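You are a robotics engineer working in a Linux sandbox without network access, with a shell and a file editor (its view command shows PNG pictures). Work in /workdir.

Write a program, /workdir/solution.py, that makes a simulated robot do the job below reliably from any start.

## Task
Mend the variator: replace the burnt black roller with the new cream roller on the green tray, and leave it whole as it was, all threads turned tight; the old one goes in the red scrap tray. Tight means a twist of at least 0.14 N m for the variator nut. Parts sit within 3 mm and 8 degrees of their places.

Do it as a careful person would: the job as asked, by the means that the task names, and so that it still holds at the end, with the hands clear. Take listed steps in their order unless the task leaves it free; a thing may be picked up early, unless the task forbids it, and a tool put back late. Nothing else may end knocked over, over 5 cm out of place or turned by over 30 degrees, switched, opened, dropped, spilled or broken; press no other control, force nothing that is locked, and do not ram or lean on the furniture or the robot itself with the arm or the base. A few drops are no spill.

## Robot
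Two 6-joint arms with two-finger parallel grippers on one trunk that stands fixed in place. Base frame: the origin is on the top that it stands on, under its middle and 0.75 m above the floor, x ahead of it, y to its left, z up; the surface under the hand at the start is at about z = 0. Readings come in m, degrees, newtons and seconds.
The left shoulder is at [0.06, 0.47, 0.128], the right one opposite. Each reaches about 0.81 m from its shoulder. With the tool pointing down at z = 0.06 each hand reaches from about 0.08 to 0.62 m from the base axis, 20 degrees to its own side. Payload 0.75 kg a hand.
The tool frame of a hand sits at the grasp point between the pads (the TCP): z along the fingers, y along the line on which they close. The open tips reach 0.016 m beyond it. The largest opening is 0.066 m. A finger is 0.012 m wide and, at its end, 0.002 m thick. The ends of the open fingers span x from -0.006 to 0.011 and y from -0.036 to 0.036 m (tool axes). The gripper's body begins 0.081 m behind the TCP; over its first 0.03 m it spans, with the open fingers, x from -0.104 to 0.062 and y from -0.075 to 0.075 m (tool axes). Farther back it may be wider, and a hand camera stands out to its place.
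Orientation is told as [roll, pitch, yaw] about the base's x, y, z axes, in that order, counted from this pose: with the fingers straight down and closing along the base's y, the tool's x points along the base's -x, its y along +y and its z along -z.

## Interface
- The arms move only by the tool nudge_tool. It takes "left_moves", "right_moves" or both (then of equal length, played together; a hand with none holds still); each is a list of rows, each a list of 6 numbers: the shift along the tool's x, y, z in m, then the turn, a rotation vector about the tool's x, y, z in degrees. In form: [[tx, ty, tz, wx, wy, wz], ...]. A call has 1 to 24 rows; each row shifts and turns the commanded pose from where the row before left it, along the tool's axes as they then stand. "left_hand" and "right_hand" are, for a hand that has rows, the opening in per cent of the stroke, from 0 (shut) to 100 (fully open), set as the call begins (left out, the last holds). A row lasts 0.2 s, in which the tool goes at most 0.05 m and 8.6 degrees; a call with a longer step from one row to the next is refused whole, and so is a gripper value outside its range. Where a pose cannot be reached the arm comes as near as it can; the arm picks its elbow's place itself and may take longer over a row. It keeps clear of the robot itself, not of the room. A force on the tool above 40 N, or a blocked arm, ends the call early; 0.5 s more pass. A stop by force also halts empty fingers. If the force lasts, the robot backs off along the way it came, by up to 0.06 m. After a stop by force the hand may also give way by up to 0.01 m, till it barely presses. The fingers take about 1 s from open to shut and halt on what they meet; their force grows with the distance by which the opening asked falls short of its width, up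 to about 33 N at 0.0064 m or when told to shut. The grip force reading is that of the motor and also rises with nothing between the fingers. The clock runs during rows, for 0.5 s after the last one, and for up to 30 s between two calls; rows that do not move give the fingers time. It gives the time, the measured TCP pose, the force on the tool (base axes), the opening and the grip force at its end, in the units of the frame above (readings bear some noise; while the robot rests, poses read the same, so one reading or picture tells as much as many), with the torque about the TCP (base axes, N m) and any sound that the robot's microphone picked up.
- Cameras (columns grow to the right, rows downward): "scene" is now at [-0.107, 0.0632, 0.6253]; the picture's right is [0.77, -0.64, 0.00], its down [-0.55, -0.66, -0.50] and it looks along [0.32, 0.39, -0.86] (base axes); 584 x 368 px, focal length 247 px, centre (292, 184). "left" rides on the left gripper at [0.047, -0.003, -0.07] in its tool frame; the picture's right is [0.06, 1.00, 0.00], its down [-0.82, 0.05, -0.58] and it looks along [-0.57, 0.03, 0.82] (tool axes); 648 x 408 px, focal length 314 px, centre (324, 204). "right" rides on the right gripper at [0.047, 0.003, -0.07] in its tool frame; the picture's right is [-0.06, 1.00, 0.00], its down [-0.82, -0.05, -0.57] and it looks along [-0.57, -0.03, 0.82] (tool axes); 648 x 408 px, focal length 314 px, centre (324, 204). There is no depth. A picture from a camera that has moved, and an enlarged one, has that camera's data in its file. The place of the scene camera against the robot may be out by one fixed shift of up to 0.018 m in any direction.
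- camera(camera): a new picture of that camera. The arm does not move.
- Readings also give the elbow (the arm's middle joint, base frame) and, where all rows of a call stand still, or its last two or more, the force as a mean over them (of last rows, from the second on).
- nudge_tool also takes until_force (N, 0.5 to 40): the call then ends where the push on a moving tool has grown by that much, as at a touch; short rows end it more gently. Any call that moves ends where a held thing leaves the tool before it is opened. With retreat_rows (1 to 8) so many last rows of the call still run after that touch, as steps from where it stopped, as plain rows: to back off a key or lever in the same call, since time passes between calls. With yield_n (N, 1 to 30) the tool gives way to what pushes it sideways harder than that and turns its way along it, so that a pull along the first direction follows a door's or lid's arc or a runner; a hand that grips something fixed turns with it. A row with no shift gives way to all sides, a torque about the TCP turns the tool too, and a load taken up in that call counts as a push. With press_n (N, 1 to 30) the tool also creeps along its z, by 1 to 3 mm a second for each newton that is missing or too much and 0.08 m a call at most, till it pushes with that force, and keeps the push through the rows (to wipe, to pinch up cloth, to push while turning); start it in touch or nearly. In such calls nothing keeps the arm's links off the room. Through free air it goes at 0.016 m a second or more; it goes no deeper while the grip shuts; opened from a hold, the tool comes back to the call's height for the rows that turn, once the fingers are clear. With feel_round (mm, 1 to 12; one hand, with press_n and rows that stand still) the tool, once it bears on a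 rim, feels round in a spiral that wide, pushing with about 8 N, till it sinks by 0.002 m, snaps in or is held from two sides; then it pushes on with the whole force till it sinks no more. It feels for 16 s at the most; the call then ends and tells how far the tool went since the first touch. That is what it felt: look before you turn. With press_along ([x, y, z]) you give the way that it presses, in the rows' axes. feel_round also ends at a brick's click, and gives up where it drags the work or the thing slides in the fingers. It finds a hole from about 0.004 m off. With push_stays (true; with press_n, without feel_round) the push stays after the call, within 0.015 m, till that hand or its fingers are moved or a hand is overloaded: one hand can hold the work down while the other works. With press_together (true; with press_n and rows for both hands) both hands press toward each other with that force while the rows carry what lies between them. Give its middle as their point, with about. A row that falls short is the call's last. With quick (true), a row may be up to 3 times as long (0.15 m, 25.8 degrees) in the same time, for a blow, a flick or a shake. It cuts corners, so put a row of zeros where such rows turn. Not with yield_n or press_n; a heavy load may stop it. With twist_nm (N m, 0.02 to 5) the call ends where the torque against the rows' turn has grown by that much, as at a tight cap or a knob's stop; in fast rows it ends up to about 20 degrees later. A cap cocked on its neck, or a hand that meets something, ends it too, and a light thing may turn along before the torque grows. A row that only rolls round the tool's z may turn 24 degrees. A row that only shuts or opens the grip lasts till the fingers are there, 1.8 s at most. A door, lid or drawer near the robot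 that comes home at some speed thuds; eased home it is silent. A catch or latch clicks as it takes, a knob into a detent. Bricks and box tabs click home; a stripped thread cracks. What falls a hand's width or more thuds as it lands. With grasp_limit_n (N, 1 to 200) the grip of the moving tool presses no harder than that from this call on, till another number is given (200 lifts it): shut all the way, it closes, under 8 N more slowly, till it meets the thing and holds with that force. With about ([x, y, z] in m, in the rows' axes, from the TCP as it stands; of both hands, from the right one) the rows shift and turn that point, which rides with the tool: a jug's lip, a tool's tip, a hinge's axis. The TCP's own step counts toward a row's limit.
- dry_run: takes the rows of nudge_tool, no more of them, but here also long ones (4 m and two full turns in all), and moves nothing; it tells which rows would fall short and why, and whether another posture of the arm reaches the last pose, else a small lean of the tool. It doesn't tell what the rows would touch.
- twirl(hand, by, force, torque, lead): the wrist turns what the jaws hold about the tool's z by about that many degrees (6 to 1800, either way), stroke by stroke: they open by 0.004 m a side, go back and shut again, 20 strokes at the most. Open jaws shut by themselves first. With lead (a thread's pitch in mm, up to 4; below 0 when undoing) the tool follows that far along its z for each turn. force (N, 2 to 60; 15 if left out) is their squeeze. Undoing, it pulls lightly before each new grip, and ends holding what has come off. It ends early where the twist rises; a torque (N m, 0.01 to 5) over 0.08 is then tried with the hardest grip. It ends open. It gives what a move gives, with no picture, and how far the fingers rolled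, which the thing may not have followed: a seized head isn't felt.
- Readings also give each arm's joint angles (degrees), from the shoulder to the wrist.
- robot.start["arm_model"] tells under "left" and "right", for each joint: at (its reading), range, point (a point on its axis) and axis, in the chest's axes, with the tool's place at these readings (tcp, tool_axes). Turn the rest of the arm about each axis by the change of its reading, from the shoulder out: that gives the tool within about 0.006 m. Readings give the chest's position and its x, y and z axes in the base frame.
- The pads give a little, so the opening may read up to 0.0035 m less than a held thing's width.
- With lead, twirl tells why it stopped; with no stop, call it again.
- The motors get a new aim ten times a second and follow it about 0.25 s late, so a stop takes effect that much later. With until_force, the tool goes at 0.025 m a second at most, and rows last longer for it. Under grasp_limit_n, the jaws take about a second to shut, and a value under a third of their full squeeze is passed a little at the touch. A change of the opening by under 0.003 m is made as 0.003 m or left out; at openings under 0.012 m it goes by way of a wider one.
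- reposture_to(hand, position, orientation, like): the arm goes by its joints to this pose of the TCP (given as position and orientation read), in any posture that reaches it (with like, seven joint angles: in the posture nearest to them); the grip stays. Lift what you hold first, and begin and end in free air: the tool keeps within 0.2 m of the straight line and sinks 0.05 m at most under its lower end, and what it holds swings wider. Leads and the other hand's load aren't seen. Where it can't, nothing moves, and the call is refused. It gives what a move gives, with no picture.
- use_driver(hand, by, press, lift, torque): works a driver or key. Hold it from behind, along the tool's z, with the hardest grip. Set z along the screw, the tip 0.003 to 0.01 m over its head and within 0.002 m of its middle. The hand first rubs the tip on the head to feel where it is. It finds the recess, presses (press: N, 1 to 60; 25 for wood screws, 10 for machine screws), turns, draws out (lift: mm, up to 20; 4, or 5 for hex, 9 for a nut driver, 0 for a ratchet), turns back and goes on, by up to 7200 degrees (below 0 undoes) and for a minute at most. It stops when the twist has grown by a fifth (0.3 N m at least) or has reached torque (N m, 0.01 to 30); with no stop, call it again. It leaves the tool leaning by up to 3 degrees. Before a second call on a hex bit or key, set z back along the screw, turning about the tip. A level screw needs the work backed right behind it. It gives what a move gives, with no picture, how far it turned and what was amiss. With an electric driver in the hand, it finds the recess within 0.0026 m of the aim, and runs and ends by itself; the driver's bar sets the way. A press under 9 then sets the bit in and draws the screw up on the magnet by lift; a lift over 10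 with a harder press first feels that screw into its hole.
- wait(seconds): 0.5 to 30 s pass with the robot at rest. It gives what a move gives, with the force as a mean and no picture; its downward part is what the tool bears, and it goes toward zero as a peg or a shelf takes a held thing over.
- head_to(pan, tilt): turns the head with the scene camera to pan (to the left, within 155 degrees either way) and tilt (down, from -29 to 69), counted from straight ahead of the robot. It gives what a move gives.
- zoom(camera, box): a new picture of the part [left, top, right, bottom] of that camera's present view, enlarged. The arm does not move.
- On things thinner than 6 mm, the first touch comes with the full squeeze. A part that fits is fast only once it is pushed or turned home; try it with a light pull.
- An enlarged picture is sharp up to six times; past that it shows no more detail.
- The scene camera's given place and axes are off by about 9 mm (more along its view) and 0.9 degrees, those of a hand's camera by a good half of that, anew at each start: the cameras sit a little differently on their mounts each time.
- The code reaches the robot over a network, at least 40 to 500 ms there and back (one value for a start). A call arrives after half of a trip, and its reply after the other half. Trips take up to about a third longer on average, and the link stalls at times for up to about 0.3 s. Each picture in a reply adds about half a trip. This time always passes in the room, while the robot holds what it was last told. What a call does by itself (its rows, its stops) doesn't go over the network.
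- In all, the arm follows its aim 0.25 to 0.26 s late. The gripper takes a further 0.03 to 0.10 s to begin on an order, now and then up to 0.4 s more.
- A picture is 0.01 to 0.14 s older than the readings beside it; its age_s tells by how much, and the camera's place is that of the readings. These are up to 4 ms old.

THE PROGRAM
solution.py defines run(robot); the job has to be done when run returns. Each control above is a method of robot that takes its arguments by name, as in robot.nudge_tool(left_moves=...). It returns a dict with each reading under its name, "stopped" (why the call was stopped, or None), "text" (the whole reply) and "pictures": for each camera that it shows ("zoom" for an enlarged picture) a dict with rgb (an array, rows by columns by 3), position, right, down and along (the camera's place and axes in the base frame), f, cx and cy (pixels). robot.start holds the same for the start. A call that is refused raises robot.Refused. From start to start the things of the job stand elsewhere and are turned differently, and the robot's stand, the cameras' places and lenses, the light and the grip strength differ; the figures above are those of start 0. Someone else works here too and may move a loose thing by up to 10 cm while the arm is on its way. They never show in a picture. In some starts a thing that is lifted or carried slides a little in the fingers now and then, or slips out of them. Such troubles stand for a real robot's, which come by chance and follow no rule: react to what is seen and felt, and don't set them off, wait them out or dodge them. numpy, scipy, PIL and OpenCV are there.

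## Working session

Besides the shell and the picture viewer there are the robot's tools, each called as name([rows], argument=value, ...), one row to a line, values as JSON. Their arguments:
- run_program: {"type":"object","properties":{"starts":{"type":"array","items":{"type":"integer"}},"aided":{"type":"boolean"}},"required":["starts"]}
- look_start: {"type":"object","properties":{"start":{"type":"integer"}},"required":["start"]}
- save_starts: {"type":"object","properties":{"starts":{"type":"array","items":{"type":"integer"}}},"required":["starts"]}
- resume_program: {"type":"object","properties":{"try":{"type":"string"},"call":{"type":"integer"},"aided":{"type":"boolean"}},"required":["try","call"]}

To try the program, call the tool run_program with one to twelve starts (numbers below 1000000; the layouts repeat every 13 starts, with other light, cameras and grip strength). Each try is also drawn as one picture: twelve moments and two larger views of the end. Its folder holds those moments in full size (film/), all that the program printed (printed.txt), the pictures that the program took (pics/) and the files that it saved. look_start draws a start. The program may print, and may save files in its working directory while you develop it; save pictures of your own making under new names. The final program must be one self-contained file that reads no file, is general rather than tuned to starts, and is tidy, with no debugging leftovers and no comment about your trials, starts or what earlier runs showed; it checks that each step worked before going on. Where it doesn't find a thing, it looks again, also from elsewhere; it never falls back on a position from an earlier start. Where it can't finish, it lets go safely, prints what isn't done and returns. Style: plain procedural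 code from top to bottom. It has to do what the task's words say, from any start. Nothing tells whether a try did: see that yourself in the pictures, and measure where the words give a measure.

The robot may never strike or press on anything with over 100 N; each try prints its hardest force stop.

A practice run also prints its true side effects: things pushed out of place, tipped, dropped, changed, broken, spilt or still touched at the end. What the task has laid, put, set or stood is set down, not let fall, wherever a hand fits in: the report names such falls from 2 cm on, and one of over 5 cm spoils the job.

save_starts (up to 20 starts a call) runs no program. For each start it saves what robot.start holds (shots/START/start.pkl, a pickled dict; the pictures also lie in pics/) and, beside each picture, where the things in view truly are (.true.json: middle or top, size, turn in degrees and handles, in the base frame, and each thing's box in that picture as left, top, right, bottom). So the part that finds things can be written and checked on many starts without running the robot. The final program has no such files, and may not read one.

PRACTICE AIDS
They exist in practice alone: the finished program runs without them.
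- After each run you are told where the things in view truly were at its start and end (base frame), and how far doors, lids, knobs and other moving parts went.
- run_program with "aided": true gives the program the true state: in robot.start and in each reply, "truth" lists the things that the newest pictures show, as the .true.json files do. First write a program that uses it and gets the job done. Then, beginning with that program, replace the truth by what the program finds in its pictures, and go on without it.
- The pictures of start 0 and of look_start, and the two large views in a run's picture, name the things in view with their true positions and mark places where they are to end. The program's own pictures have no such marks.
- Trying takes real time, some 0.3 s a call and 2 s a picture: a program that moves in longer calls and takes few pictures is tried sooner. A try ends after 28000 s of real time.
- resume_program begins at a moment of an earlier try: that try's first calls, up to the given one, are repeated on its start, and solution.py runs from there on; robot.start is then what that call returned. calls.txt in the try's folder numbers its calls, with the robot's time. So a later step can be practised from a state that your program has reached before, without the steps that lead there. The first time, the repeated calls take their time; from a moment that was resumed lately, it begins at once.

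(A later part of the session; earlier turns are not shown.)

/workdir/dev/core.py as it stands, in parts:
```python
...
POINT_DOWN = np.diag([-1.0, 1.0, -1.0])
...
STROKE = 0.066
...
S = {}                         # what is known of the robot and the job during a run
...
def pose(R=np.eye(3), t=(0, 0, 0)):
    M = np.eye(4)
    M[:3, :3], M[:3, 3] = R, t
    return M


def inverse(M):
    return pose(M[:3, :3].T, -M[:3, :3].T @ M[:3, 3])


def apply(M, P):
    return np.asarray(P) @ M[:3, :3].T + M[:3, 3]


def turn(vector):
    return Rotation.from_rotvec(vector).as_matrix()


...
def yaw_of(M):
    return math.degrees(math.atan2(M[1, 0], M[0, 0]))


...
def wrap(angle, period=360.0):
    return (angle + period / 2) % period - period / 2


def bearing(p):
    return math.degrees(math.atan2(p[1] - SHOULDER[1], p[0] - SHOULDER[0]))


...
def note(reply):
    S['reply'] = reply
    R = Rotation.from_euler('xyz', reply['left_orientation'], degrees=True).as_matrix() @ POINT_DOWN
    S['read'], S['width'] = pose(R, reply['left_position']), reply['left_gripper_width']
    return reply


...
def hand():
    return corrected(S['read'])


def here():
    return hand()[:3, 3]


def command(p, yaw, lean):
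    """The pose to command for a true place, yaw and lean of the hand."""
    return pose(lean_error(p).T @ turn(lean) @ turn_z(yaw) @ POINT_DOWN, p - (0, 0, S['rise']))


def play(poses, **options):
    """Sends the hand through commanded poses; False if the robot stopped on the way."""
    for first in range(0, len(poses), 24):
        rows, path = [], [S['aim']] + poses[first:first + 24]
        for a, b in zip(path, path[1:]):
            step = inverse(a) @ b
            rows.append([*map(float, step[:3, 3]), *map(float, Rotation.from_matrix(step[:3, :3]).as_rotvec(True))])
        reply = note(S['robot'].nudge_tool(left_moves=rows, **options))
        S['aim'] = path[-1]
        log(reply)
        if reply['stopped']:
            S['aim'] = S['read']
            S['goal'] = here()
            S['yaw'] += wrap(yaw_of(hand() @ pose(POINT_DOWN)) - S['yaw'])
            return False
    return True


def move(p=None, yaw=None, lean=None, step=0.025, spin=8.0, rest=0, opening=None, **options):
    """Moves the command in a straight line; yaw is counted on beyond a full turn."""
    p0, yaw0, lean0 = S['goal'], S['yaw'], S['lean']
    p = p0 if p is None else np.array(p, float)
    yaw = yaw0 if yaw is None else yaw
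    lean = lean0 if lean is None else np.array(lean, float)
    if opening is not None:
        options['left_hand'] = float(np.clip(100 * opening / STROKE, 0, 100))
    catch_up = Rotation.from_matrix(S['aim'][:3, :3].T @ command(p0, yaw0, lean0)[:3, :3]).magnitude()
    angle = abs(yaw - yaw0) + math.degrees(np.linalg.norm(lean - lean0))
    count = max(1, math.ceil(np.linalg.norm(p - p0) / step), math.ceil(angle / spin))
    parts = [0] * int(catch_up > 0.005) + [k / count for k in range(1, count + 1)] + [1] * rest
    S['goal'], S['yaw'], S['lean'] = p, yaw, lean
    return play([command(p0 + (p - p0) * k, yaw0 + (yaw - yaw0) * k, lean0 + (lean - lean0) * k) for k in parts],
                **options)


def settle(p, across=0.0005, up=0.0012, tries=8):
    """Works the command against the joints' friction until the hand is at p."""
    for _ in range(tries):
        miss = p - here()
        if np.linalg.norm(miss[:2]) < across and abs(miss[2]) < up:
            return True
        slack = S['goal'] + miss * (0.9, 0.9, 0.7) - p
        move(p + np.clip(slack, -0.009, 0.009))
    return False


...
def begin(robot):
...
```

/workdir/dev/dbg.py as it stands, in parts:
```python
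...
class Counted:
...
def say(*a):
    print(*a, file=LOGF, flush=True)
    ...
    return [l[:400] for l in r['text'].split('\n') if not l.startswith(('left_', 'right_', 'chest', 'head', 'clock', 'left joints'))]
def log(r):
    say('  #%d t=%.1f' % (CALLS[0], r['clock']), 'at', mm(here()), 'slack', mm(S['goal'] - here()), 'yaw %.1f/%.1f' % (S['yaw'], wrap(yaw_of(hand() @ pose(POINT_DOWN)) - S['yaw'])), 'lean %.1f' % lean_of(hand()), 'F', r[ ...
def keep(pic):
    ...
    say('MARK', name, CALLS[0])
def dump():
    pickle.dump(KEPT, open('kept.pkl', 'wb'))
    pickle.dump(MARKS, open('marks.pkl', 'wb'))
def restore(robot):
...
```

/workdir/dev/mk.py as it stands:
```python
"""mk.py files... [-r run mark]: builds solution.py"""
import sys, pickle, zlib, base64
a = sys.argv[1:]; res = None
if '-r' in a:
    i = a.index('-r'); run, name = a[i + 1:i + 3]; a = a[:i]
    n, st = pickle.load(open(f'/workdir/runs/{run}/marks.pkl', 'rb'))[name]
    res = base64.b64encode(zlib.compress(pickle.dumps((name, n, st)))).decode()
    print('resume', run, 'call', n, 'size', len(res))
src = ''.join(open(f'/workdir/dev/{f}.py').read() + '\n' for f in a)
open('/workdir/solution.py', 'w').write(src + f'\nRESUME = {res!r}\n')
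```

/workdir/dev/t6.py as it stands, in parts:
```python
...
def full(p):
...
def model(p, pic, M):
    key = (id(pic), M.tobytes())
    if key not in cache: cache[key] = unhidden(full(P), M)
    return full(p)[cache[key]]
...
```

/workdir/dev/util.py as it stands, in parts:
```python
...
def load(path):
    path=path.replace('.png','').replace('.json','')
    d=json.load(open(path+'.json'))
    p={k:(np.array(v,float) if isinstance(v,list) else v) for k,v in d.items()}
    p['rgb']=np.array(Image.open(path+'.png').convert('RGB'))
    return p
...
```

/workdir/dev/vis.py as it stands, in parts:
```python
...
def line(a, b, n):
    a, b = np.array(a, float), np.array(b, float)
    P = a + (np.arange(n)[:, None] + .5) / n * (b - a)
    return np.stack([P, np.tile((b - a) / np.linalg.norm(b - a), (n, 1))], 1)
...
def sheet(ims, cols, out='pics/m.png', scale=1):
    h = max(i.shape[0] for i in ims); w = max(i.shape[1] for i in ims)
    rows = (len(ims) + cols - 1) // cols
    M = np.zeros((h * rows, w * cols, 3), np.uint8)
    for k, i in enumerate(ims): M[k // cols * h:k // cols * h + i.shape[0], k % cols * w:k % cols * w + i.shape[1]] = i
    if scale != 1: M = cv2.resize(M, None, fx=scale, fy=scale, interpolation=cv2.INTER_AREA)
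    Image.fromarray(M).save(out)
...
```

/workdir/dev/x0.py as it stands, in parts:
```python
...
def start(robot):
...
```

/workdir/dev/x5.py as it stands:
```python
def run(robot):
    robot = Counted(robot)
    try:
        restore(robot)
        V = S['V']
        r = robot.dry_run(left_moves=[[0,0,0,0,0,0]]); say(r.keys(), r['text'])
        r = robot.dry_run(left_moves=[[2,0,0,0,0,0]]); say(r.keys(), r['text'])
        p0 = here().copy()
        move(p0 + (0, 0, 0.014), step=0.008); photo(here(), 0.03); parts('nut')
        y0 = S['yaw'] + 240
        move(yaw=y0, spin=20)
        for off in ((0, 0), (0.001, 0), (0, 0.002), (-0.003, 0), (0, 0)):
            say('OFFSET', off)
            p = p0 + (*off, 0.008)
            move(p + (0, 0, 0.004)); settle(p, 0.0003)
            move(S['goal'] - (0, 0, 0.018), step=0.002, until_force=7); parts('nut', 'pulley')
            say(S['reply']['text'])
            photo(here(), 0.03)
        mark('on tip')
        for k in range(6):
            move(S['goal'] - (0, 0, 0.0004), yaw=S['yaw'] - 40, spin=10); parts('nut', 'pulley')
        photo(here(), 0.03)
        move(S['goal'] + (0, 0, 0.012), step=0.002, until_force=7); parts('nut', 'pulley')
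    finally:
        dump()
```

resume_program(try="008_start0", call=132, aided=true)

```text
start 0: the program crashed; ended at 210 s after 2 calls; force stops 0; side effects: va nut is still touched; picture: runs/011_start0/film.png
truly, at the start (base frame, m): variator pulley on its stand middle [0.315, 0.287, 0.045], turned -69.0 degrees; cream roller middle [0.209, 0.096, 0.014], turned -172.0 degrees; ramp plate middle [0.315, 0.287, 0.057], turned -69.0 degrees; spacer collar middle [0.315, 0.287, 0.069], turned -69.0 degrees; variator nut middle [0.315, 0.287, 0.08], turned -69.0 degrees; scrap top [0.326, 0.139, 0.004], turned -93.0 degrees; clutch pressure plate middle [0.49, -0.328, 0.017], turned -80.0 degrees; cardboard scrap middle [0.53, -0.541, 0.001], turned -90.0 degrees; blue flat screwdriver middle [0.545, -0.361, 0.009], turned 93.0 degrees; worn brake shoe middle [0.475, -0.31, 0.013], turned 38.0 degrees; emery stick middle [0.394, -0.27, 0.003], turned 8.0 degrees; gear lever middle [0.629, -0.365, 0.026], turned -88.0 degrees; primary gear middle [0.666, -0.446, 0.059], turned -12.0 degrees; starter motor middle [0.661, -0.363, 0.036], turned -117.0 degrees; clutch plate middle [0.618, -0.29, 0.039], turned -72.0 degrees; float bowl middle [0.425, -0.187, 0.018], turned -120.0 degrees
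truly, at the end (base frame, m): variator pulley on its stand middle [0.315, 0.287, 0.045], turned -69.0 degrees; cream roller middle [0.209, 0.096, 0.014], turned -172.0 degrees; ramp plate middle [0.315, 0.287, 0.057], turned -69.0 degrees; spacer collar middle [0.315, 0.287, 0.069], turned -69.0 degrees; variator nut middle [0.314, 0.287, 0.091], turned 51.0 degrees; scrap top [0.326, 0.139, 0.004], turned -93.0 degrees; red scrap tray middle [0.326, 0.139, 0.009], turned -93.0 degrees; steel brake shoe middle [0.517, 0.22, 0.051], turned 45.0 degrees; green tray middle [0.209, 0.096, 0.006], turned -85.0 degrees; clutch pressure plate middle [0.49, -0.328, 0.017], turned -80.0 degrees; cardboard scrap middle [0.53, -0.541, 0.001], turned -90.0 degrees; ignition coil middle [0.524, 0.168, 0.037], turned -128.0 degrees; blue flat screwdriver middle [0.545, -0.361, 0.009], turned 93.0 degrees; worn brake shoe middle [0.475, -0.31, 0.013], turned 38.0 degrees; emery stick middle [0.394, -0.27, 0.003], turned 8.0 degrees; drilled bracket middle [0.561, 0.143, 0.039], turned -119.0 degrees
Traceback (most recent call last):
  File "solution.py", line 523, in run
    r = robot.dry_run(left_moves=[[2,0,0,0,0,0]]); say(r.keys(), r['text'])
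  File "solution.py", line 446, in g
    r = f(*a, **k)
Refused: 2 is not a number from -1.5 to 1.5
```

```bash
cd /workdir; dev/L 011_start0 520 | grep -v '^left_\|^right_\|^chest\|^head\|^clock\|PIC'
```

```text
dict_keys(['stopped', 'text', 'every row is in reach', 'truth', 'pictures']) every row is in reach
```

```bash
cd /workdir; python - <<'EOF'
s=open('/workdir/dev/core.py').read()
a=s.index("def play("); b=s.index("def settle(")
s=s[:a]+'''def play(poses, **options):
    """Sends the hand through commanded poses; False if the robot stopped on the way."""
    for first in range(0, len(poses), 24):
        rows, path = [], [S['aim']] + poses[first:first + 24]
        for a, b in zip(path, path[1:]):
            step = inverse(a) @ b
            rows.append([*map(float, step[:3, 3]), *map(float, Rotation.from_matrix(step[:3, :3]).as_rotvec(True))])
        reply = note(S['robot'].nudge_tool(left_moves=rows, **options))
        S['aim'] = path[-1]
        if reply['stopped']:
            log(reply)
            return False
    return True


def move(p=None, yaw=None, lean=None, step=0.025, spin=8.0, rest=0, opening=None, **options):
    """Moves the command in a straight line; yaw is counted on beyond a full turn."""
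    p0, yaw0, lean0 = S['goal'], S['yaw'], S['lean']
    p = p0 if p is None else np.array(p, float)
    yaw = yaw0 if yaw is None else yaw
    lean = lean0 if lean is None else np.array(lean, float)
    if opening is not None:
        options['left_hand'] = float(np.clip(100 * opening / STROKE, 0, 100))
    catch_up = Rotation.from_matrix(S['aim'][:3, :3].T @ command(p0, yaw0, lean0)[:3, :3]).magnitude()
    angle = abs(yaw - yaw0) + math.degrees(np.linalg.norm(lean - lean0))
    count = max(1, math.ceil(np.linalg.norm(p - p0) / step), math.ceil(angle / spin))
    parts = [0] * int(catch_up > 0.005) + [k / count for k in range(1, count + 1)] + [1] * rest
    done = play([command(p0 + (p - p0) * k, yaw0 + (yaw - yaw0) * k, lean0 + (lean - lean0) * k) for k in parts],
                **options)
    if not done:
        way = (p - p0) / (np.linalg.norm(p - p0) + 1e-9)
        p = p0 + way * np.dot(here() - p0, way)
        yaw = yaw0 if yaw == yaw0 else (yaw + yaw0) / 2 + wrap(hand_yaw() - (yaw + yaw0) / 2)
        S['aim'] = command(p, yaw, lean)
    S['goal'], S['yaw'], S['lean'] = p, yaw, lean
    log(S['reply'])
    return done


def hand_yaw():
    return yaw_of(hand() @ pose(POINT_DOWN))


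def resync():
    """Sets the commanded pose anew."""
    S['aim'] = command(S['goal'], S['yaw'], S['lean'])
    angles = Rotation.from_matrix(S['aim'][:3, :3] @ POINT_DOWN).as_euler('xyz', degrees=True)
    note(S['robot'].reposture_to(hand='left', position=S['aim'][:3, 3].tolist(), orientation=angles.tolist(),
                                 like=S['reply']['left_joint angles']))
    log(S['reply'])


'''+s[b:]
open('/workdir/dev/core.py','w').write(s)
s=open('/workdir/dev/x5.py').read()
s=s.replace("""        r = robot.dry_run(left_moves=[[0,0,0,0,0,0]]); say(r.keys(), r['text'])
        r = robot.dry_run(left_moves=[[2,0,0,0,0,0]]); say(r.keys(), r['text'])
""","        say(robot.start.keys())\n")
s=s.replace("            say(S['reply']['text'])\n","")
s=s.replace("move(p + (0, 0, 0.004)); settle","move(p + (0, 0, 0.004)); resync(); settle")
open('/workdir/dev/x5.py','w').write(s)
EOF
python dev/mk.py core dbg x0 x5 -r 008_start0 off
```

```text
resume 008_start0 call 132 size 1112
```

resume_program(try="008_start0", call=132, aided=true)

```text
start 0: the program ran to its end; ended at 286 s after 65 calls; force stops 0; side effects: va nut is still touched; picture: runs/012_start0/film.png
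truly, at the start (base frame, m): variator pulley on its stand middle [0.315, 0.287, 0.045], turned -69.0 degrees; cream roller middle [0.209, 0.096, 0.014], turned -172.0 degrees; ramp plate middle [0.315, 0.287, 0.057], turned -69.0 degrees; spacer collar middle [0.315, 0.287, 0.069], turned -69.0 degrees; variator nut middle [0.315, 0.287, 0.08], turned -69.0 degrees; scrap top [0.326, 0.139, 0.004], turned -93.0 degrees; clutch pressure plate middle [0.49, -0.328, 0.017], turned -80.0 degrees; cardboard scrap middle [0.53, -0.541, 0.001], turned -90.0 degrees; blue flat screwdriver middle [0.545, -0.361, 0.009], turned 93.0 degrees; worn brake shoe middle [0.475, -0.31, 0.013], turned 38.0 degrees; emery stick middle [0.394, -0.27, 0.003], turned 8.0 degrees; gear lever middle [0.629, -0.365, 0.026], turned -88.0 degrees; primary gear middle [0.666, -0.446, 0.059], turned -12.0 degrees; starter motor middle [0.661, -0.363, 0.036], turned -117.0 degrees; clutch plate middle [0.618, -0.29, 0.039], turned -72.0 degrees; float bowl middle [0.425, -0.187, 0.018], turned -120.0 degrees
truly, at the end (base frame, m): variator pulley on its stand middle [0.311, 0.289, 0.045], turned -69.0 degrees; cream roller middle [0.209, 0.096, 0.014], turned -172.0 degrees; ramp plate middle [0.311, 0.289, 0.057], turned -69.0 degrees; spacer collar middle [0.311, 0.289, 0.069], turned -69.0 degrees; variator nut middle [0.313, 0.287, 0.099], turned 51.0 degrees; scrap top [0.326, 0.139, 0.004], turned -93.0 degrees; red scrap tray middle [0.326, 0.139, 0.009], turned -93.0 degrees; steel brake shoe middle [0.517, 0.22, 0.051], turned 45.0 degrees; green tray middle [0.209, 0.096, 0.006], turned -85.0 degrees; clutch pressure plate middle [0.49, -0.328, 0.017], turned -80.0 degrees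; cardboard scrap middle [0.53, -0.541, 0.001], turned -90.0 degrees; blue flat screwdriver middle [0.545, -0.361, 0.009], turned 93.0 degrees; ignition coil middle [0.524, 0.168, 0.037], turned -128.0 degrees; worn brake shoe middle [0.475, -0.31, 0.013], turned 38.0 degrees; emery stick middle [0.394, -0.27, 0.003], turned 8.0 degrees; drilled bracket middle [0.561, 0.143, 0.039], turned -119.0 degrees
```

```bash
cd /workdir; dev/L 012_start0 420 | grep -v 'PIC' | sed 's/(left hand): the force on the tool changed by as much as was asked; the commanded pose now lies on the row.s line, as far along as the tool got/UF/'
```

```text
dict_keys(['stopped', 'text', 'clock', 'left_position', 'left_orientation', 'left_wrist_force', 'left_mean force', 'left_wrist_torque', 'left_gripper_width', 'left_grip_force', 'left_joint angles', 'left_elbow', 'right_position', 'right_orientation', 'right_wrist_force', 'right_mean force', 'right_wrist_torque', 'right_gripper_width', 'right_grip_force', 'right_joint angles', 'right_elbow', "left joints allow a turn 
  #133 t=210.4 at [313.9, 290.5, 118.2] slack [2.3, -2.0, 5.6] yaw -159.6/0.1 lean 0.9 F [0.4, -0.5, -2.8] Tz -0.04 w 0.0211 32.8
   TRUTH nut [312.0, 289.0, 100.0] 51.0 1;
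  #135 t=214.0 at [313.3, 289.6, 119.9] slack [2.9, -1.1, 3.9] yaw 80.4/-0.4 lean 0.7 F [-0.2, -0.2, -1.8] Tz -0.01 w 0.0211 33.2
OFFSET (0, 0)
  #136 t=215.1 at [314.2, 289.3, 120.2] slack [2.0, -0.8, 1.6] yaw 80.4/-0.2 lean 0.6 F [0.7, -0.4, -0.5] Tz 0.02 w 0.0211 32.9
  #137 t=216.1 at [314.7, 288.9, 119.8] slack [1.5, -0.4, 2.0] yaw 80.4/-0.2 lean 0.5 F [-1.3, 1.2, 0.1] Tz 0.03 w 0.0211 33.0
  #138 t=217.1 at [314.9, 288.8, 118.1] slack [2.6, -0.7, 2.3] yaw 80.4/-0.2 lean 0.6 F [-0.5, 1.3, 0.2] Tz 0.01 w 0.0211 33.2
  #139 t=218.2 at [315.6, 289.3, 117.4] slack [3.1, -1.4, 2.8] yaw 80.4/-0.2 lean 0.7 F [-2.5, 0.8, 0.9] Tz -0.03 w 0.0211 33.1
  #140 t=219.2 at [315.6, 289.3, 117.3] slack [3.7, -2.2, 3.2] yaw 80.4/-0.2 lean 0.7 F [-2.4, 0.3, 0.1] Tz 0.01 w 0.0211 32.7
  #141 t=220.2 at [316.0, 289.4, 116.7] slack [3.8, -3.0, 4.1] yaw 80.4/-0.2 lean 0.8 F [-2.1, 1.3, -1.3] Tz 0.02 w 0.0211 33.3
  #142 t=221.2 at [316.6, 288.7, 117.1] slack [3.4, -3.1, 4.5] yaw 80.4/-0.2 lean 0.7 F [-3.2, 0.9, -0.5] Tz 0.0 w 0.0211 32.7
  #143 t=222.3 at [316.7, 288.7, 117.2] slack [2.9, -3.3, 4.9] yaw 80.4/-0.1 lean 0.8 F [-2.4, 2.3, -1.4] Tz -0.01 w 0.0211 33.0
  #144 t=223.3 at [316.8, 288.6, 117.4] slack [2.4, -3.3, 5.1] yaw 80.4/-0.1 lean 0.8 F [-1.9, 2.1, -1.4] Tz -0.01 w 0.0211 33.3
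  #145 t=224.3 at [316.6, 288.2, 117.4] slack [2.0, -3.0, 5.4] yaw 80.4/-0.1 lean 0.8 F [-1.3, 1.1, -1.0] Tz 0.0 w 0.0211 32.7
  #146 t=226.4 at [316.3, 287.0, 114.2] slack [2.3, -1.8, 8.6] yaw 80.4/-0.2 lean 0.8 F [-1.6, 1.5, -1.6] Tz -0.01 w 0.0209 32.8 stopped in row 6 UF
  #146 t=226.4 at [316.3, 287.0, 114.2] slack [2.3, -1.8, 0.0] yaw 80.4/-0.2 lean 0.8 F [-1.6, 1.5, -1.6] Tz -0.01 w 0.0209 32.8 stopped in row 6 UF
   TRUTH pulley [315.0, 287.0, 45.0] -69.0 0; nut [314.0, 285.0, 95.0] -69.0 4;
OFFSET (0.001, 0)
  #148 t=228.0 at [313.8, 290.1, 116.6] slack [3.4, -1.6, 5.2] yaw 80.4/-0.2 lean 1.8 F [0.9, -0.6, -2.2] Tz -0.01 w 0.0209 32.7
  #149 t=229.0 at [315.4, 289.1, 116.7] slack [1.8, -0.6, 5.1] yaw 80.4/-0.2 lean 1.1 F [2.4, -1.6, 0.3] Tz 0.0 w 0.0209 32.9
  #150 t=230.1 at [315.5, 289.1, 116.7] slack [3.3, -1.1, 5.9] yaw 80.4/-0.2 lean 1.0 F [-1.3, 0.2, -1.9] Tz 0.02 w 0.0209 33.4
  #151 t=231.0 at [317.2, 289.1, 117.9] slack [3.1, -1.7, 5.4] yaw 80.4/-0.2 lean 0.9 F [-2.2, 1.8, -0.9] Tz 0.02 w 0.0209 32.7
  #152 t=232.0 at [317.3, 289.1, 118.1] slack [3.0, -2.2, 5.2] yaw 80.4/-0.2 lean 0.9 F [-1.9, 1.6, -0.8] Tz -0.01 w 0.0209 32.9
  #153 t=233.1 at [317.5, 289.0, 118.2] slack [2.8, -2.7, 4.9] yaw 80.4/-0.2 lean 0.8 F [-2.1, 0.9, -0.4] Tz -0.01 w 0.0211 32.9
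  #154 t=234.1 at [317.6, 288.9, 118.3] slack [2.4, -3.0, 4.5] yaw 80.4/-0.2 lean 0.8 F [-1.9, 1.4, -0.4] Tz 0.01 w 0.0211 33.1
  #155 t=235.1 at [317.6, 288.7, 118.3] slack [2.0, -3.2, 4.1] yaw 80.4/-0.1 lean 0.8 F [-1.6, 1.6, -0.7] Tz -0.01 w 0.0209 33.5
  #156 t=236.2 at [317.7, 288.6, 118.4] slack [1.6, -3.3, 3.7] yaw 80.4/-0.1 lean 0.8 F [-1.2, 0.9, -0.7] Tz -0.02 w 0.0211 33.1
  #157 t=237.2 at [317.1, 287.5, 118.1] slack [1.7, -2.2, 3.6] yaw 80.4/-0.1 lean 0.8 F [-1.3, 1.1, 0.6] Tz 0.0 w 0.0211 32.7
  #158 t=239.2 at [317.4, 286.6, 113.8] slack [1.4, -1.3, 7.9] yaw 80.4/-0.2 lean 0.7 F [-1.0, 1.6, -1.1] Tz 0.02 w 0.0209 33.2 stopped in row 6 UF
  #158 t=239.2 at [317.4, 286.6, 113.8] slack [1.4, -1.3, 0.0] yaw 80.4/-0.2 lean 0.7 F [-1.0, 1.6, -1.1] Tz 0.02 w 0.0209 33.2 stopped in row 6 UF
   TRUTH pulley [315.0, 287.0, 45.0] -69.0 0; nut [315.0, 285.0, 95.0] -69.0 5;
OFFSET (0, 0.002)
  #160 t=240.7 at [315.1, 290.2, 118.1] slack [1.1, 0.3, 3.7] yaw 80.4/-0.2 lean 0.9 F [2.3, -2.5, -1.8] Tz 0.03 w 0.0209 33.0
  #161 t=241.8 at [314.8, 290.5, 116.9] slack [1.4, 0.0, 4.9] yaw 80.4/-0.2 lean 0.8 F [2.5, -1.0, 0.3] Tz 0.02 w 0.0209 33.4
  #162 t=242.8 at [315.3, 291.3, 117.0] slack [2.2, -0.8, 5.4] yaw 80.4/-0.2 lean 0.8 F [1.0, -0.1, -0.2] Tz -0.01 w 0.0209 33.0
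  #163 t=243.8 at [315.3, 291.4, 117.0] slack [3.0, -1.6, 6.0] yaw 80.4/-0.2 lean 0.8 F [0.3, 0.2, -0.8] Tz 0.04 w 0.0209 33.3
  #164 t=244.8 at [315.3, 291.4, 117.5] slack [3.8, -2.4, 6.1] yaw 80.4/-0.2 lean 0.9 F [0.0, 0.9, -0.8] Tz 0.02 w 0.0209 32.7
  #165 t=245.8 at [316.6, 290.4, 118.8] slack [3.3, -2.2, 5.0] yaw 80.4/-0.2 lean 0.7 F [-2.1, 2.0, -1.7] Tz -0.01 w 0.0209 32.6
  #166 t=246.9 at [316.8, 290.3, 119.0] slack [2.7, -2.1, 4.1] yaw 80.4/-0.2 lean 0.6 F [-2.6, 1.5, -0.9] Tz -0.01 w 0.0209 33.2
  #167 t=247.9 at [317.1, 290.1, 119.0] slack [1.9, -1.7, 3.2] yaw 80.4/-0.2 lean 0.6 F [-0.2, 0.4, 0.2] Tz 0.02 w 0.0209 32.6
  #168 t=249.0 at [317.1, 290.1, 118.9] slack [1.1, -1.3, 2.5] yaw 80.4/-0.1 lean 0.6 F [0.1, -0.5, 0.8] Tz 0.01 w 0.0209 32.8
  #169 t=250.1 at [317.2, 290.1, 118.6] slack [0.2, -1.0, 2.0] yaw 80.4/-0.1 lean 0.4 F [0.7, -0.8, 0.5] Tz 0.02 w 0.0209 32.7
  #170 t=252.5 at [316.6, 289.1, 109.3] slack [0.8, 0.0, 11.3] yaw 80.4/-0.2 lean 0.3 F [1.7, -0.6, 0.8] Tz 0.02 w 0.0209 33.0 stopped in row 8 UF
  #170 t=252.5 at [316.6, 289.1, 109.3] slack [0.8, 0.0, 0.0] yaw 80.4/-0.2 lean 0.3 F [1.7, -0.6, 0.8] Tz 0.02 w 0.0209 33.0 stopped in row 8 UF
   TRUTH pulley [315.0, 287.0, 45.0] -69.0 0; nut [315.0, 287.0, 91.0] -69.0 0;
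OFFSET (-0.003, 0)
  #172 t=254.0 at [310.8, 290.5, 116.3] slack [2.4, -2.0, 5.5] yaw 80.4/-0.4 lean 1.7 F [-0.1, 0.2, -1.9] Tz 0.0 w 0.0211 33.2
  #173 t=255.2 at [312.5, 289.6, 116.8] slack [0.7, -1.1, 5.0] yaw 80.4/-0.4 lean 1.1 F [1.4, -1.2, 0.2] Tz -0.01 w 0.0211 33.3
  #174 t=256.2 at [312.3, 289.7, 116.8] slack [1.5, -2.2, 5.7] yaw 80.4/-0.4 lean 1.1 F [-0.5, 0.5, -1.0] Tz 0.01 w 0.0211 33.0
  #175 t=257.2 at [312.3, 289.7, 116.9] slack [2.3, -3.3, 6.3] yaw 80.4/-0.3 lean 1.1 F [-1.0, 1.7, -1.8] Tz -0.01 w 0.0211 33.4
  #176 t=258.3 at [313.1, 288.9, 118.2] slack [2.3, -3.6, 5.6] yaw 80.4/-0.3 lean 1.0 F [-1.7, 0.9, -1.5] Tz -0.01 w 0.0211 33.2
  #177 t=259.3 at [313.2, 288.7, 118.3] slack [2.3, -3.7, 5.3] yaw 80.4/-0.3 lean 1.0 F [-1.2, 1.4, -1.1] Tz 0.04 w 0.0211 32.6
  #178 t=261.6 at [314.7, 286.5, 114.5] slack [0.8, -1.5, 9.1] yaw 80.4/-0.2 lean 0.5 F [0.4, 1.3, -0.8] Tz 0.0 w 0.0211 32.9 stopped in row 7 UF
  #178 t=261.6 at [314.7, 286.5, 114.5] slack [0.8, -1.5, 0.0] yaw 80.4/-0.2 lean 0.5 F [0.4, 1.3, -0.8] Tz 0.0 w 0.0211 32.9 stopped in row 7 UF
   TRUTH pulley [311.0, 289.0, 45.0] -69.0 0; nut [313.0, 285.0, 96.0] -69.0 1;
OFFSET (0, 0)
  #180 t=263.1 at [312.9, 290.6, 116.4] slack [3.3, -2.1, 5.4] yaw 80.4/-0.4 lean 1.8 F [0.3, 0.0, -2.8] Tz 0.01 w 0.0211 32.5
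  #181 t=264.2 at [315.5, 289.1, 117.4] slack [0.7, -0.6, 4.4] yaw 80.4/-0.3 lean 1.0 F [2.6, -2.1, 0.1] Tz -0.01 w 0.0211 32.7
  #182 t=265.2 at [315.5, 289.2, 117.3] slack [1.3, -1.2, 4.8] yaw 80.4/-0.3 lean 1.0 F [0.9, -0.4, -1.1] Tz -0.03 w 0.0211 33.3
  #183 t=266.2 at [315.5, 289.2, 117.3] slack [2.0, -1.9, 5.1] yaw 80.4/-0.3 lean 1.0 F [-0.3, 0.1, 0.4] Tz 0.0 w 0.0211 33.2
  #184 t=267.3 at [315.5, 289.2, 117.4] slack [2.6, -2.5, 5.4] yaw 80.4/-0.3 lean 1.0 F [-1.3, 1.2, -1.4] Tz -0.02 w 0.0211 32.4
  #185 t=268.4 at [315.9, 288.9, 117.8] slack [2.8, -2.8, 5.3] yaw 80.4/-0.3 lean 1.0 F [-2.3, 1.9, -1.2] Tz -0.04 w 0.0211 32.8
  #186 t=269.4 at [316.0, 288.8, 117.9] slack [3.0, -3.1, 5.2] yaw 80.4/-0.3 lean 0.9 F [-2.9, 1.7, -0.7] Tz 0.0 w 0.0211 32.7
  #187 t=270.5 at [316.1, 288.7, 118.0] slack [3.1, -3.3, 5.0] yaw 80.4/-0.3 lean 0.9 F [-2.4, 2.5, -1.2] Tz -0.02 w 0.0211 33.4
  #188 t=272.5 at [317.9, 287.1, 114.5] slack [1.3, -1.7, 8.5] yaw 80.4/-0.2 lean 0.7 F [-1.1, 0.8, -1.3] Tz -0.03 w 0.0211 32.7 stopped in row 6 UF
  #188 t=272.5 at [317.9, 287.1, 114.5] slack [1.3, -1.7, 0.0] yaw 80.4/-0.2 lean 0.7 F [-1.1, 0.8, -1.3] Tz -0.03 w 0.0211 32.7 stopped in row 6 UF
   TRUTH pulley [311.0, 289.0, 45.0] -69.0 0; nut [316.0, 285.0, 96.0] -69.0 2;
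MARK on tip 189
  #190 t=274.7 at [317.1, 286.3, 114.4] slack [2.1, -0.9, -0.3] yaw 40.4/0.2 lean 0.8 F [0.1, -0.3, 1.1] Tz 0.01 w 0.0211 32.9
   TRUTH pulley [311.0, 289.0, 45.0] -69.0 0; nut [315.0, 285.0, 96.0] -109.0 1;
  #191 t=276.4 at [316.8, 285.5, 114.4] slack [2.4, -0.1, -0.7] yaw 0.4/0.4 lean 0.6 F [-0.9, -1.0, 2.3] Tz 0.01 w 0.0211 32.6
   TRUTH pulley [311.0, 289.0, 45.0] -69.0 0; nut [314.0, 284.0, 96.0] -149.0 1;
  #192 t=278.2 at [316.9, 285.8, 114.4] slack [2.3, -0.4, -1.1] yaw -39.6/0.2 lean 0.7 F [0.3, -1.0, 2.7] Tz 0.01 w 0.0211 32.8
   TRUTH pulley [311.0, 289.0, 45.0] -69.0 0; nut [314.0, 284.0, 96.0] 171.0 1;
  #193 t=279.8 at [317.2, 285.9, 114.4] slack [2.0, -0.5, -1.5] yaw -79.6/-0.1 lean 0.6 F [0.3, -1.1, 1.6] Tz -0.02 w 0.0211 33.6
   TRUTH pulley [311.0, 289.0, 45.0] -69.0 0; nut [315.0, 284.0, 96.0] 131.0 1;
  #194 t=281.6 at [317.4, 286.0, 114.4] slack [1.8, -0.6, -1.9] yaw -119.6/0.2 lean 0.6 F [0.1, -0.8, 5.4] Tz 0.0 w 0.0211 33.5
   TRUTH pulley [311.0, 289.0, 45.0] -69.0 0; nut [315.0, 284.0, 96.0] 91.0 1;
  #195 t=283.3 at [317.5, 286.1, 114.3] slack [1.7, -0.7, -2.2] yaw -159.6/0.3 lean 0.6 F [-1.4, -0.3, 3.1] Tz 0.01 w 0.0211 32.7
   TRUTH pulley [311.0, 289.0, 45.0] -69.0 0; nut [316.0, 285.0, 95.0] 51.0 1;
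  #197 t=285.9 at [315.3, 288.1, 117.9] slack [3.9, -2.7, 6.2] yaw -159.6/-0.2 lean 1.9 F [1.5, -0.1, -2.6] Tz -0.03 w 0.0211 32.8
   TRUTH pulley [311.0, 289.0, 45.0] -69.0 0; nut [313.0, 287.0, 99.0] 51.0 3;
```

```bash
cd /workdir; ls runs/005_start0; cat dev/e4.py | head -50; python - <<'EOF'
import pickle
s=pickle.load(open('/workdir/shots/0/start.pkl','rb'))
print(s['arm_model']['left']); print(s['text'])
EOF
```

```text
calls.txt
film
film.png
log.txt
pics
printed.txt
solution.py
def run(robot):
    init(robot)
    out = open('log.txt', 'w')
    def rep(tag, r):
        print(tag, 't=%.1f' % r['clock'], 'err', np.round((np.array(r['left_position']) - S['p']) * 1000, 1), np.round(np.array(r['left_orientation']) - rpy(S['R']), 1), r['left_wrist_force'], file=out, flush=True)
    global show
    show = rep
    P = np.array([0.3, 0.3, 0.2])
    go(P + [0, 0, 0.05], rmat([0, 0, -35]))
    go(P, tag='down')
    for i in range(5): rep('wait1', robot.wait(seconds=1))
    rep('wait5', robot.wait(seconds=5))
    for d in ([1, 0, 0], [1, 0, 0], [-2, 0, 0], [0, 1, 0], [0, 1, 0], [0, -2, 0], [0, 0, 1], [0, 0, 1], [0, 0, -2]):
        go(S['p'] + np.array(d) / 1000, tag=str(d))
    go(P + [0, 0, 0.05]); go(P, tag='down')
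    for i in range(2): rep('still', robot.nudge_tool(left_moves=[[0.0] * 6] * 10))
    for amp in (0.004, 0.008):
        go(P + [0, 0, 0.05]); go(P, tag='down')
        pts = [np.zeros(3)] + [amp * (1 - k / 8) * (-1) ** k * np.array([0, 0, 1.]) for k in range(8)] + [np.zeros(3)]
        rep('dither', robot.nudge_tool(left_moves=[[*map(float, b - a), 0, 0, 0] for a, b in zip(pts, pts[1:])]))
    go(P + [0, 0, 0.05]); go(P, tag='slow down', step=0.003)
    go(P + [0.05, 0, 0], tag='x'); go(P, tag='back')
    go(P + [0, 0.05, 0], tag='y'); go(P, tag='back')
    go(P + [0, 0.05, 0], tag='y'); go(P, tag='back slow', step=0.003)
    rep('turn', robot.nudge_tool(left_moves=[[0, 0, 0, 0, 0, 20.]] * 6 + [[0, 0, 0, 0, 0, -20.]] * 6))
    print(robot.dry_run(left_moves=[[0, 0, 0.05, 0, 0, 0.], [0, 0, 0, 0, 0, 200.], [0.7, 0, 0, 0, 0, 0]]))
{'at': [23.05, -17.5, 0.0, 94.48, -0.02, 103.72, 22.93], 'range': [[-175.0, 175.0], [-104.0, 70.0], [0.0, 0.0], [2.0, 178.0], [-175.0, 175.0], [-105.0, 126.0], [-175.0, 175.0]], 'point': [[0.06, 0.47, -0.048], [0.06, 0.47, 0.0], [0.06, 0.47, 0.0], [0.0293, 0.4831, 0.3041], [0.2086, 0.4068, 0.3491], [0.2982, 0.3686, 0.3716], [0.297, 0.3691, 0.2669]], 'axis': [[0.0, 0.0, -1.0], [0.3916, 0.9201, 0.0], [0.0, 0.0, 0.0], [0.3916, 0.9201, 0.0], [-0.8965, 0.3815, -0.2252], [0.3915, 0.9202, 0.0003], [0.0112, -0.0051, 0.9999]], 'slides': [False, False, False, False, False, False, False], 'tcp': [0.2961, 0.3696, 0.1719], 'tool_axes': [[-0.9999, 0.0012, 0.0104], [0.0013, 1.0, 0.0051], [-0.0104, 0.0051, -0.9999]]}
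clock: 0.0
left_position: [0.2961, 0.3697, 0.3]
left_orientation: [0.3, 0.6, -0.1]
left_wrist_force: [0.3, -0.2, 0.2]
left_wrist_torque: [-0.01, 0.02, 0.01]
left_gripper_width: 0.0659
left_grip_force: 0.0
left_joint angles: [23.1, -17.5, 0.0, 94.5, 0.0, 103.7, 22.9]
left_elbow: [0.029, 0.4829, 0.4321]
right_position: [0.3953, -0.47, 0.2037]
right_orientation: [-0.2, 0.7, 0.3]
right_wrist_force: [0.2, -0.3, -0.2]
right_wrist_torque: [0.01, 0.01, 0.03]
right_gripper_width: 0.0659
right_grip_force: 0.0
right_joint angles: [0.1, -3.8, 0.0, 99.2, -0.2, 85.5, -0.2]
right_elbow: [0.0991, -0.4699, 0.4309]
chest position: [-0.0002, -0.0001, 0.128]
chest axes: [[1.0, 0.0, 0.0], [0.0, 1.0, 0.0], [0.0, 0.0, 1.0]]
head pan, tilt: [50.0, 59.7]
```

```bash
cd /workdir; python - <<'EOF'
s=open('/workdir/dev/dbg.py').read()
s=s.replace("def log(r):\n","MOVES = []\ndef log(r):\n    MOVES.append(dict(clock=r['clock'], aim=S['aim'], read=S['read'], q=r['left_joint angles'], F=r['left_wrist_force'], T=r['left_wrist_torque'], stopped=r['stopped']))\n")
s=s.replace("def dump():\n","def dump():\n    pickle.dump(MOVES, open('moves.pkl', 'wb'))\n")
open('/workdir/dev/dbg.py','w').write(s)
EOF
cat > dev/x6.py <<'EOF'
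def run(robot):
    robot = Counted(robot)
    try:
        begin(robot)
        pickle.dump(robot.start['arm_model'], open('model.pkl', 'wb'))
        rng = np.random.default_rng(1)
        for P in ((0.31, 0.29, 0.15), (0.16, 0.31, 0.15), (0.21, 0.11, 0.1)):
            move(P, bearing(P) - 60); resync()
            for k in range(8):
                d = rng.normal(size=3); d /= np.linalg.norm(d)
                lean = rng.normal(size=3) * 0.02 * (1, 1, 0)
                p0, l0 = S['goal'], S['lean']
                target = P + d * 0.012
                for j in range(1, 5):
                    move(p0 + (target - p0) * j / 4, lean=l0 + (lean - l0) * j / 4)
                if k % 3 == 0:
                    move(); move(rest=5)
    finally:
        dump()
EOF
python dev/mk.py core dbg x6
```

```text
(no output)
```

run_program(starts=[0,1], aided=true)

```text
start 0: the program ran to its end; ended at 140 s after 120 calls; force stops 0; side effects: none; picture: runs/013_start0/film.png
truly, at the start (base frame, m): variator pulley on its stand middle [0.315, 0.287, 0.045], turned -69.0 degrees; cream roller middle [0.209, 0.096, 0.014], turned -172.0 degrees; ramp plate middle [0.315, 0.287, 0.057], turned -69.0 degrees; spacer collar middle [0.315, 0.287, 0.069], turned -69.0 degrees; variator nut middle [0.315, 0.287, 0.08], turned -69.0 degrees; scrap top [0.326, 0.139, 0.004], turned -93.0 degrees; clutch pressure plate middle [0.49, -0.328, 0.017], turned -80.0 degrees; cardboard scrap middle [0.53, -0.541, 0.001], turned -90.0 degrees; blue flat screwdriver middle [0.545, -0.361, 0.009], turned 93.0 degrees; worn brake shoe middle [0.475, -0.31, 0.013], turned 38.0 degrees; emery stick middle [0.394, -0.27, 0.003], turned 8.0 degrees; gear lever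 middle [0.629, -0.365, 0.026], turned -88.0 degrees; primary gear middle [0.666, -0.446, 0.059], turned -12.0 degrees; starter motor middle [0.661, -0.363, 0.036], turned -117.0 degrees; clutch plate middle [0.618, -0.29, 0.039], turned -72.0 degrees; float bowl middle [0.425, -0.187, 0.018], turned -120.0 degrees
truly, at the end (base frame, m): variator pulley on its stand middle [0.315, 0.287, 0.045], turned -69.0 degrees; cream roller middle [0.209, 0.096, 0.014], turned -172.0 degrees; ramp plate middle [0.315, 0.287, 0.057], turned -69.0 degrees; spacer collar middle [0.315, 0.287, 0.069], turned -69.0 degrees; variator nut middle [0.315, 0.287, 0.08], turned -69.0 degrees; scrap top [0.326, 0.139, 0.004], turned -93.0 degrees; green tray middle [0.209, 0.096, 0.006], turned -85.0 degrees; red scrap tray middle [0.326, 0.139, 0.009], turned -93.0 degrees; fuel tap middle [0.274, -0.063, 0.013], turned -96.0 degrees; small sprocket middle [0.328, -0.055, 0.003], turned -90.0 degrees; alloy clutch plate middle [0.328, -0.055, 0.001], turned -44.0 degrees; fuel tap lever middle [0.25, -0.097, 0.009], turned to 0.0 degrees (shut 0.0, open 90.0); choke lever middle [0.391, -0.033, 0.015], turned to -0.0 degrees (shut 0.0, open 45.0); worn clutch plate middle [0.416, 0.016, 0.001], turned -21.0 degrees; clutch pressure plate middle [0.49, -0.328, 0.017], turned -80.0 degrees; cardboard scrap middle [0.53, -0.541, 0.001], turned -90.0 degrees
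truly, parts that move: fuel tap lever turns from 0 (shut) to 90 (open) degrees: 0 at the start, 0 to 0 on the way, 0 at the end; choke lever turns from 0 (shut) to 45 (open) degrees: -0 at the start, -0 to -0 on the way, -0 at the end

start 1: the program ran to its end; ended at 108 s after 120 calls; force stops 0; side effects: none; picture: runs/013_start1/film.png
truly, at the start (base frame, m): variator pulley on its stand middle [0.305, 0.31, 0.045], turned -86.0 degrees; cream roller middle [0.207, 0.102, 0.014], turned 156.0 degrees; ramp plate middle [0.305, 0.31, 0.057], turned -86.0 degrees; variator nut middle [0.305, 0.31, 0.08], turned -86.0 degrees; scrap top [0.359, 0.154, 0.004], turned -173.0 degrees; clutch pressure plate middle [0.49, -0.328, 0.017], turned -80.0 degrees; cardboard scrap middle [0.53, -0.541, 0.001], turned -90.0 degrees; blue flat screwdriver middle [0.545, -0.361, 0.009], turned 93.0 degrees; worn brake shoe middle [0.475, -0.31, 0.013], turned 38.0 degrees; emery stick middle [0.394, -0.27, 0.003], turned 8.0 degrees; gear lever middle [0.629, -0.365, 0.026], turned -88.0 degrees; primary gear middle [0.666, -0.446, 0.059], turned -12.0 degrees; starter motor middle [0.661, -0.363, 0.036], turned -117.0 degrees; clutch plate middle [0.618, -0.29, 0.039], turned -72.0 degrees; float bowl middle [0.425, -0.187, 0.018], turned -120.0 degrees; finned cylinder middle [0.688, -0.445, 0.022], turned 105.0 degrees
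truly, at the end (base frame, m): variator pulley on its stand middle [0.305, 0.31, 0.045], turned -86.0 degrees; cream roller middle [0.207, 0.102, 0.014], turned 156.0 degrees; ramp plate middle [0.305, 0.31, 0.057], turned -86.0 degrees; variator nut middle [0.305, 0.31, 0.08], turned -86.0 degrees; scrap top [0.359, 0.154, 0.004], turned -173.0 degrees; green tray middle [0.207, 0.102, 0.006], turned -116.0 degrees; red scrap tray middle [0.359, 0.154, 0.009], turned -173.0 degrees; fuel tap middle [0.274, -0.063, 0.013], turned -96.0 degrees; small sprocket middle [0.328, -0.055, 0.003], turned -90.0 degrees; alloy clutch plate middle [0.328, -0.055, 0.001], turned -44.0 degrees; fuel tap lever middle [0.25, -0.097, 0.009], turned to 0.0 degrees (shut 0.0, open 90.0); choke lever middle [0.391, -0.033, 0.015], turned to -0.0 degrees (shut 0.0, open 45.0); worn clutch plate middle [0.416, 0.016, 0.001], turned -21.0 degrees; clutch pressure plate middle [0.49, -0.328, 0.017], turned -80.0 degrees; carburettor middle [0.411, -0.018, 0.039], turned 51.0 degrees; cardboard scrap middle [0.53, -0.541, 0.001], turned -90.0 degrees
truly, parts that move: fuel tap lever turns from 0 (shut) to 90 (open) degrees: 0 at the start, 0 to 0 on the way, 0 at the end; choke lever turns from 0 (shut) to 45 (open) degrees: -0 at the start, -0 to -0 on the way, -0 at the end
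```

```bash
cd /workdir/dev; python -c "import matplotlib; print(matplotlib.__version__)"; cat > kin.py <<'EOF'
from off import *
J6 = [0, 1, 3, 4, 5, 6]
class Kin:
    def __init__(s, m):
        s.at = np.array(m['at'])[J6]; s.pt = np.array(m['point'])[J6] + (-0.0002, -0.0001, 0.128); s.ax = np.array(m['axis'])[J6]
        s.ax /= np.linalg.norm(s.ax, axis=1, keepdims=True)
        s.T0 = pose(Rotation.from_matrix(np.array(m['tool_axes']).T).as_matrix(), np.array(m['tcp']) + (-0.0002, -0.0001, 0.128))
    def fk(s, q):
        M = np.eye(4); pts = []; axs = []
        for a, p, d in zip(s.ax, s.pt, np.radians(q - s.at)):
            pts.append(apply(M, p)); axs.append(M[:3, :3] @ a)
            R = turn(a * d); M = M @ pose(R, p - R @ p)
        T = M @ s.T0
        return T, np.r_[np.cross(axs, T[:3, 3] - np.array(pts)).T, np.array(axs).T]
    def ik(s, T, q):
        q = np.array(q, float)
        for _ in range(5):
            M, J = s.fk(q)
            q += np.degrees(np.linalg.solve(J, np.r_[T[:3, 3] - M[:3, 3], Rotation.from_matrix(T[:3, :3] @ M[:3, :3].T).as_rotvec()]))
        return q
def joints(run, model=None):
    k = Kin(pickle.load(open(f'/workdir/runs/{model or run}/model.pkl', 'rb'))['left'])
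    Mv = pickle.load(open(f'/workdir/runs/{run}/moves.pkl', 'rb'))
    q0 = np.array([np.array(m['q'])[J6] for m in Mv])
    return np.array([k.ik(m['aim'], q) for m, q in zip(Mv, q0)]), np.array([k.ik(m['read'], q) for m, q in zip(Mv, q0)]), q0, Mv
if __name__ == '__main__':
    ims = []
    for run in ('013_start0', '013_start1'):
        c, q, q0, Mv = joints(run)
        print(np.abs(q - q0).max(0).round(2), (q - q0).std(0).round(3))
        for j in range(6):
            im = np.full((200, 740, 3), 255, np.uint8)
            for v in (-1, -.5, 0, .5, 1): cv2.line(im, (0, int(100 - v * 70)), (740, int(100 - v * 70)), (200, 200, 200))
            dq = np.r_[0, np.diff(q[:, j])]
            s = c[:, j] - q[:, j]
            for i in range(1, len(s)):
                col = (220, 0, 0) if dq[i] > 0.06 else (0, 0, 220) if dq[i] < -0.06 else (0, 160, 0)
                cv2.line(im, (6 * i - 6, int(100 - s[i - 1] * 70)), (6 * i, int(100 - s[i] * 70)), (150, 150, 150))
                cv2.circle(im, (6 * i, int(100 - s[i] * 70)), 3, col, -1)
            ims.append(im)
    sheet([ims[j + 6 * r] for j in range(6) for r in range(2)], 2, '../pics/m.png')
EOF
python kin.py
```

```text
[0.21 0.12 0.12 0.11 0.13 0.29] [0.047 0.048 0.047 0.042 0.048 0.066]
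[0.17 0.09 0.12 0.1  0.11 0.21] [0.044 0.042 0.04  0.04  0.042 0.059]Traceback (most recent call last):
  File "<string>", line 1, in <module>
    import matplotlib; print(matplotlib.__version__)
    ^^^^^^^^^^^^^^^^^
ModuleNotFoundError: No module named 'matplotlib'
```

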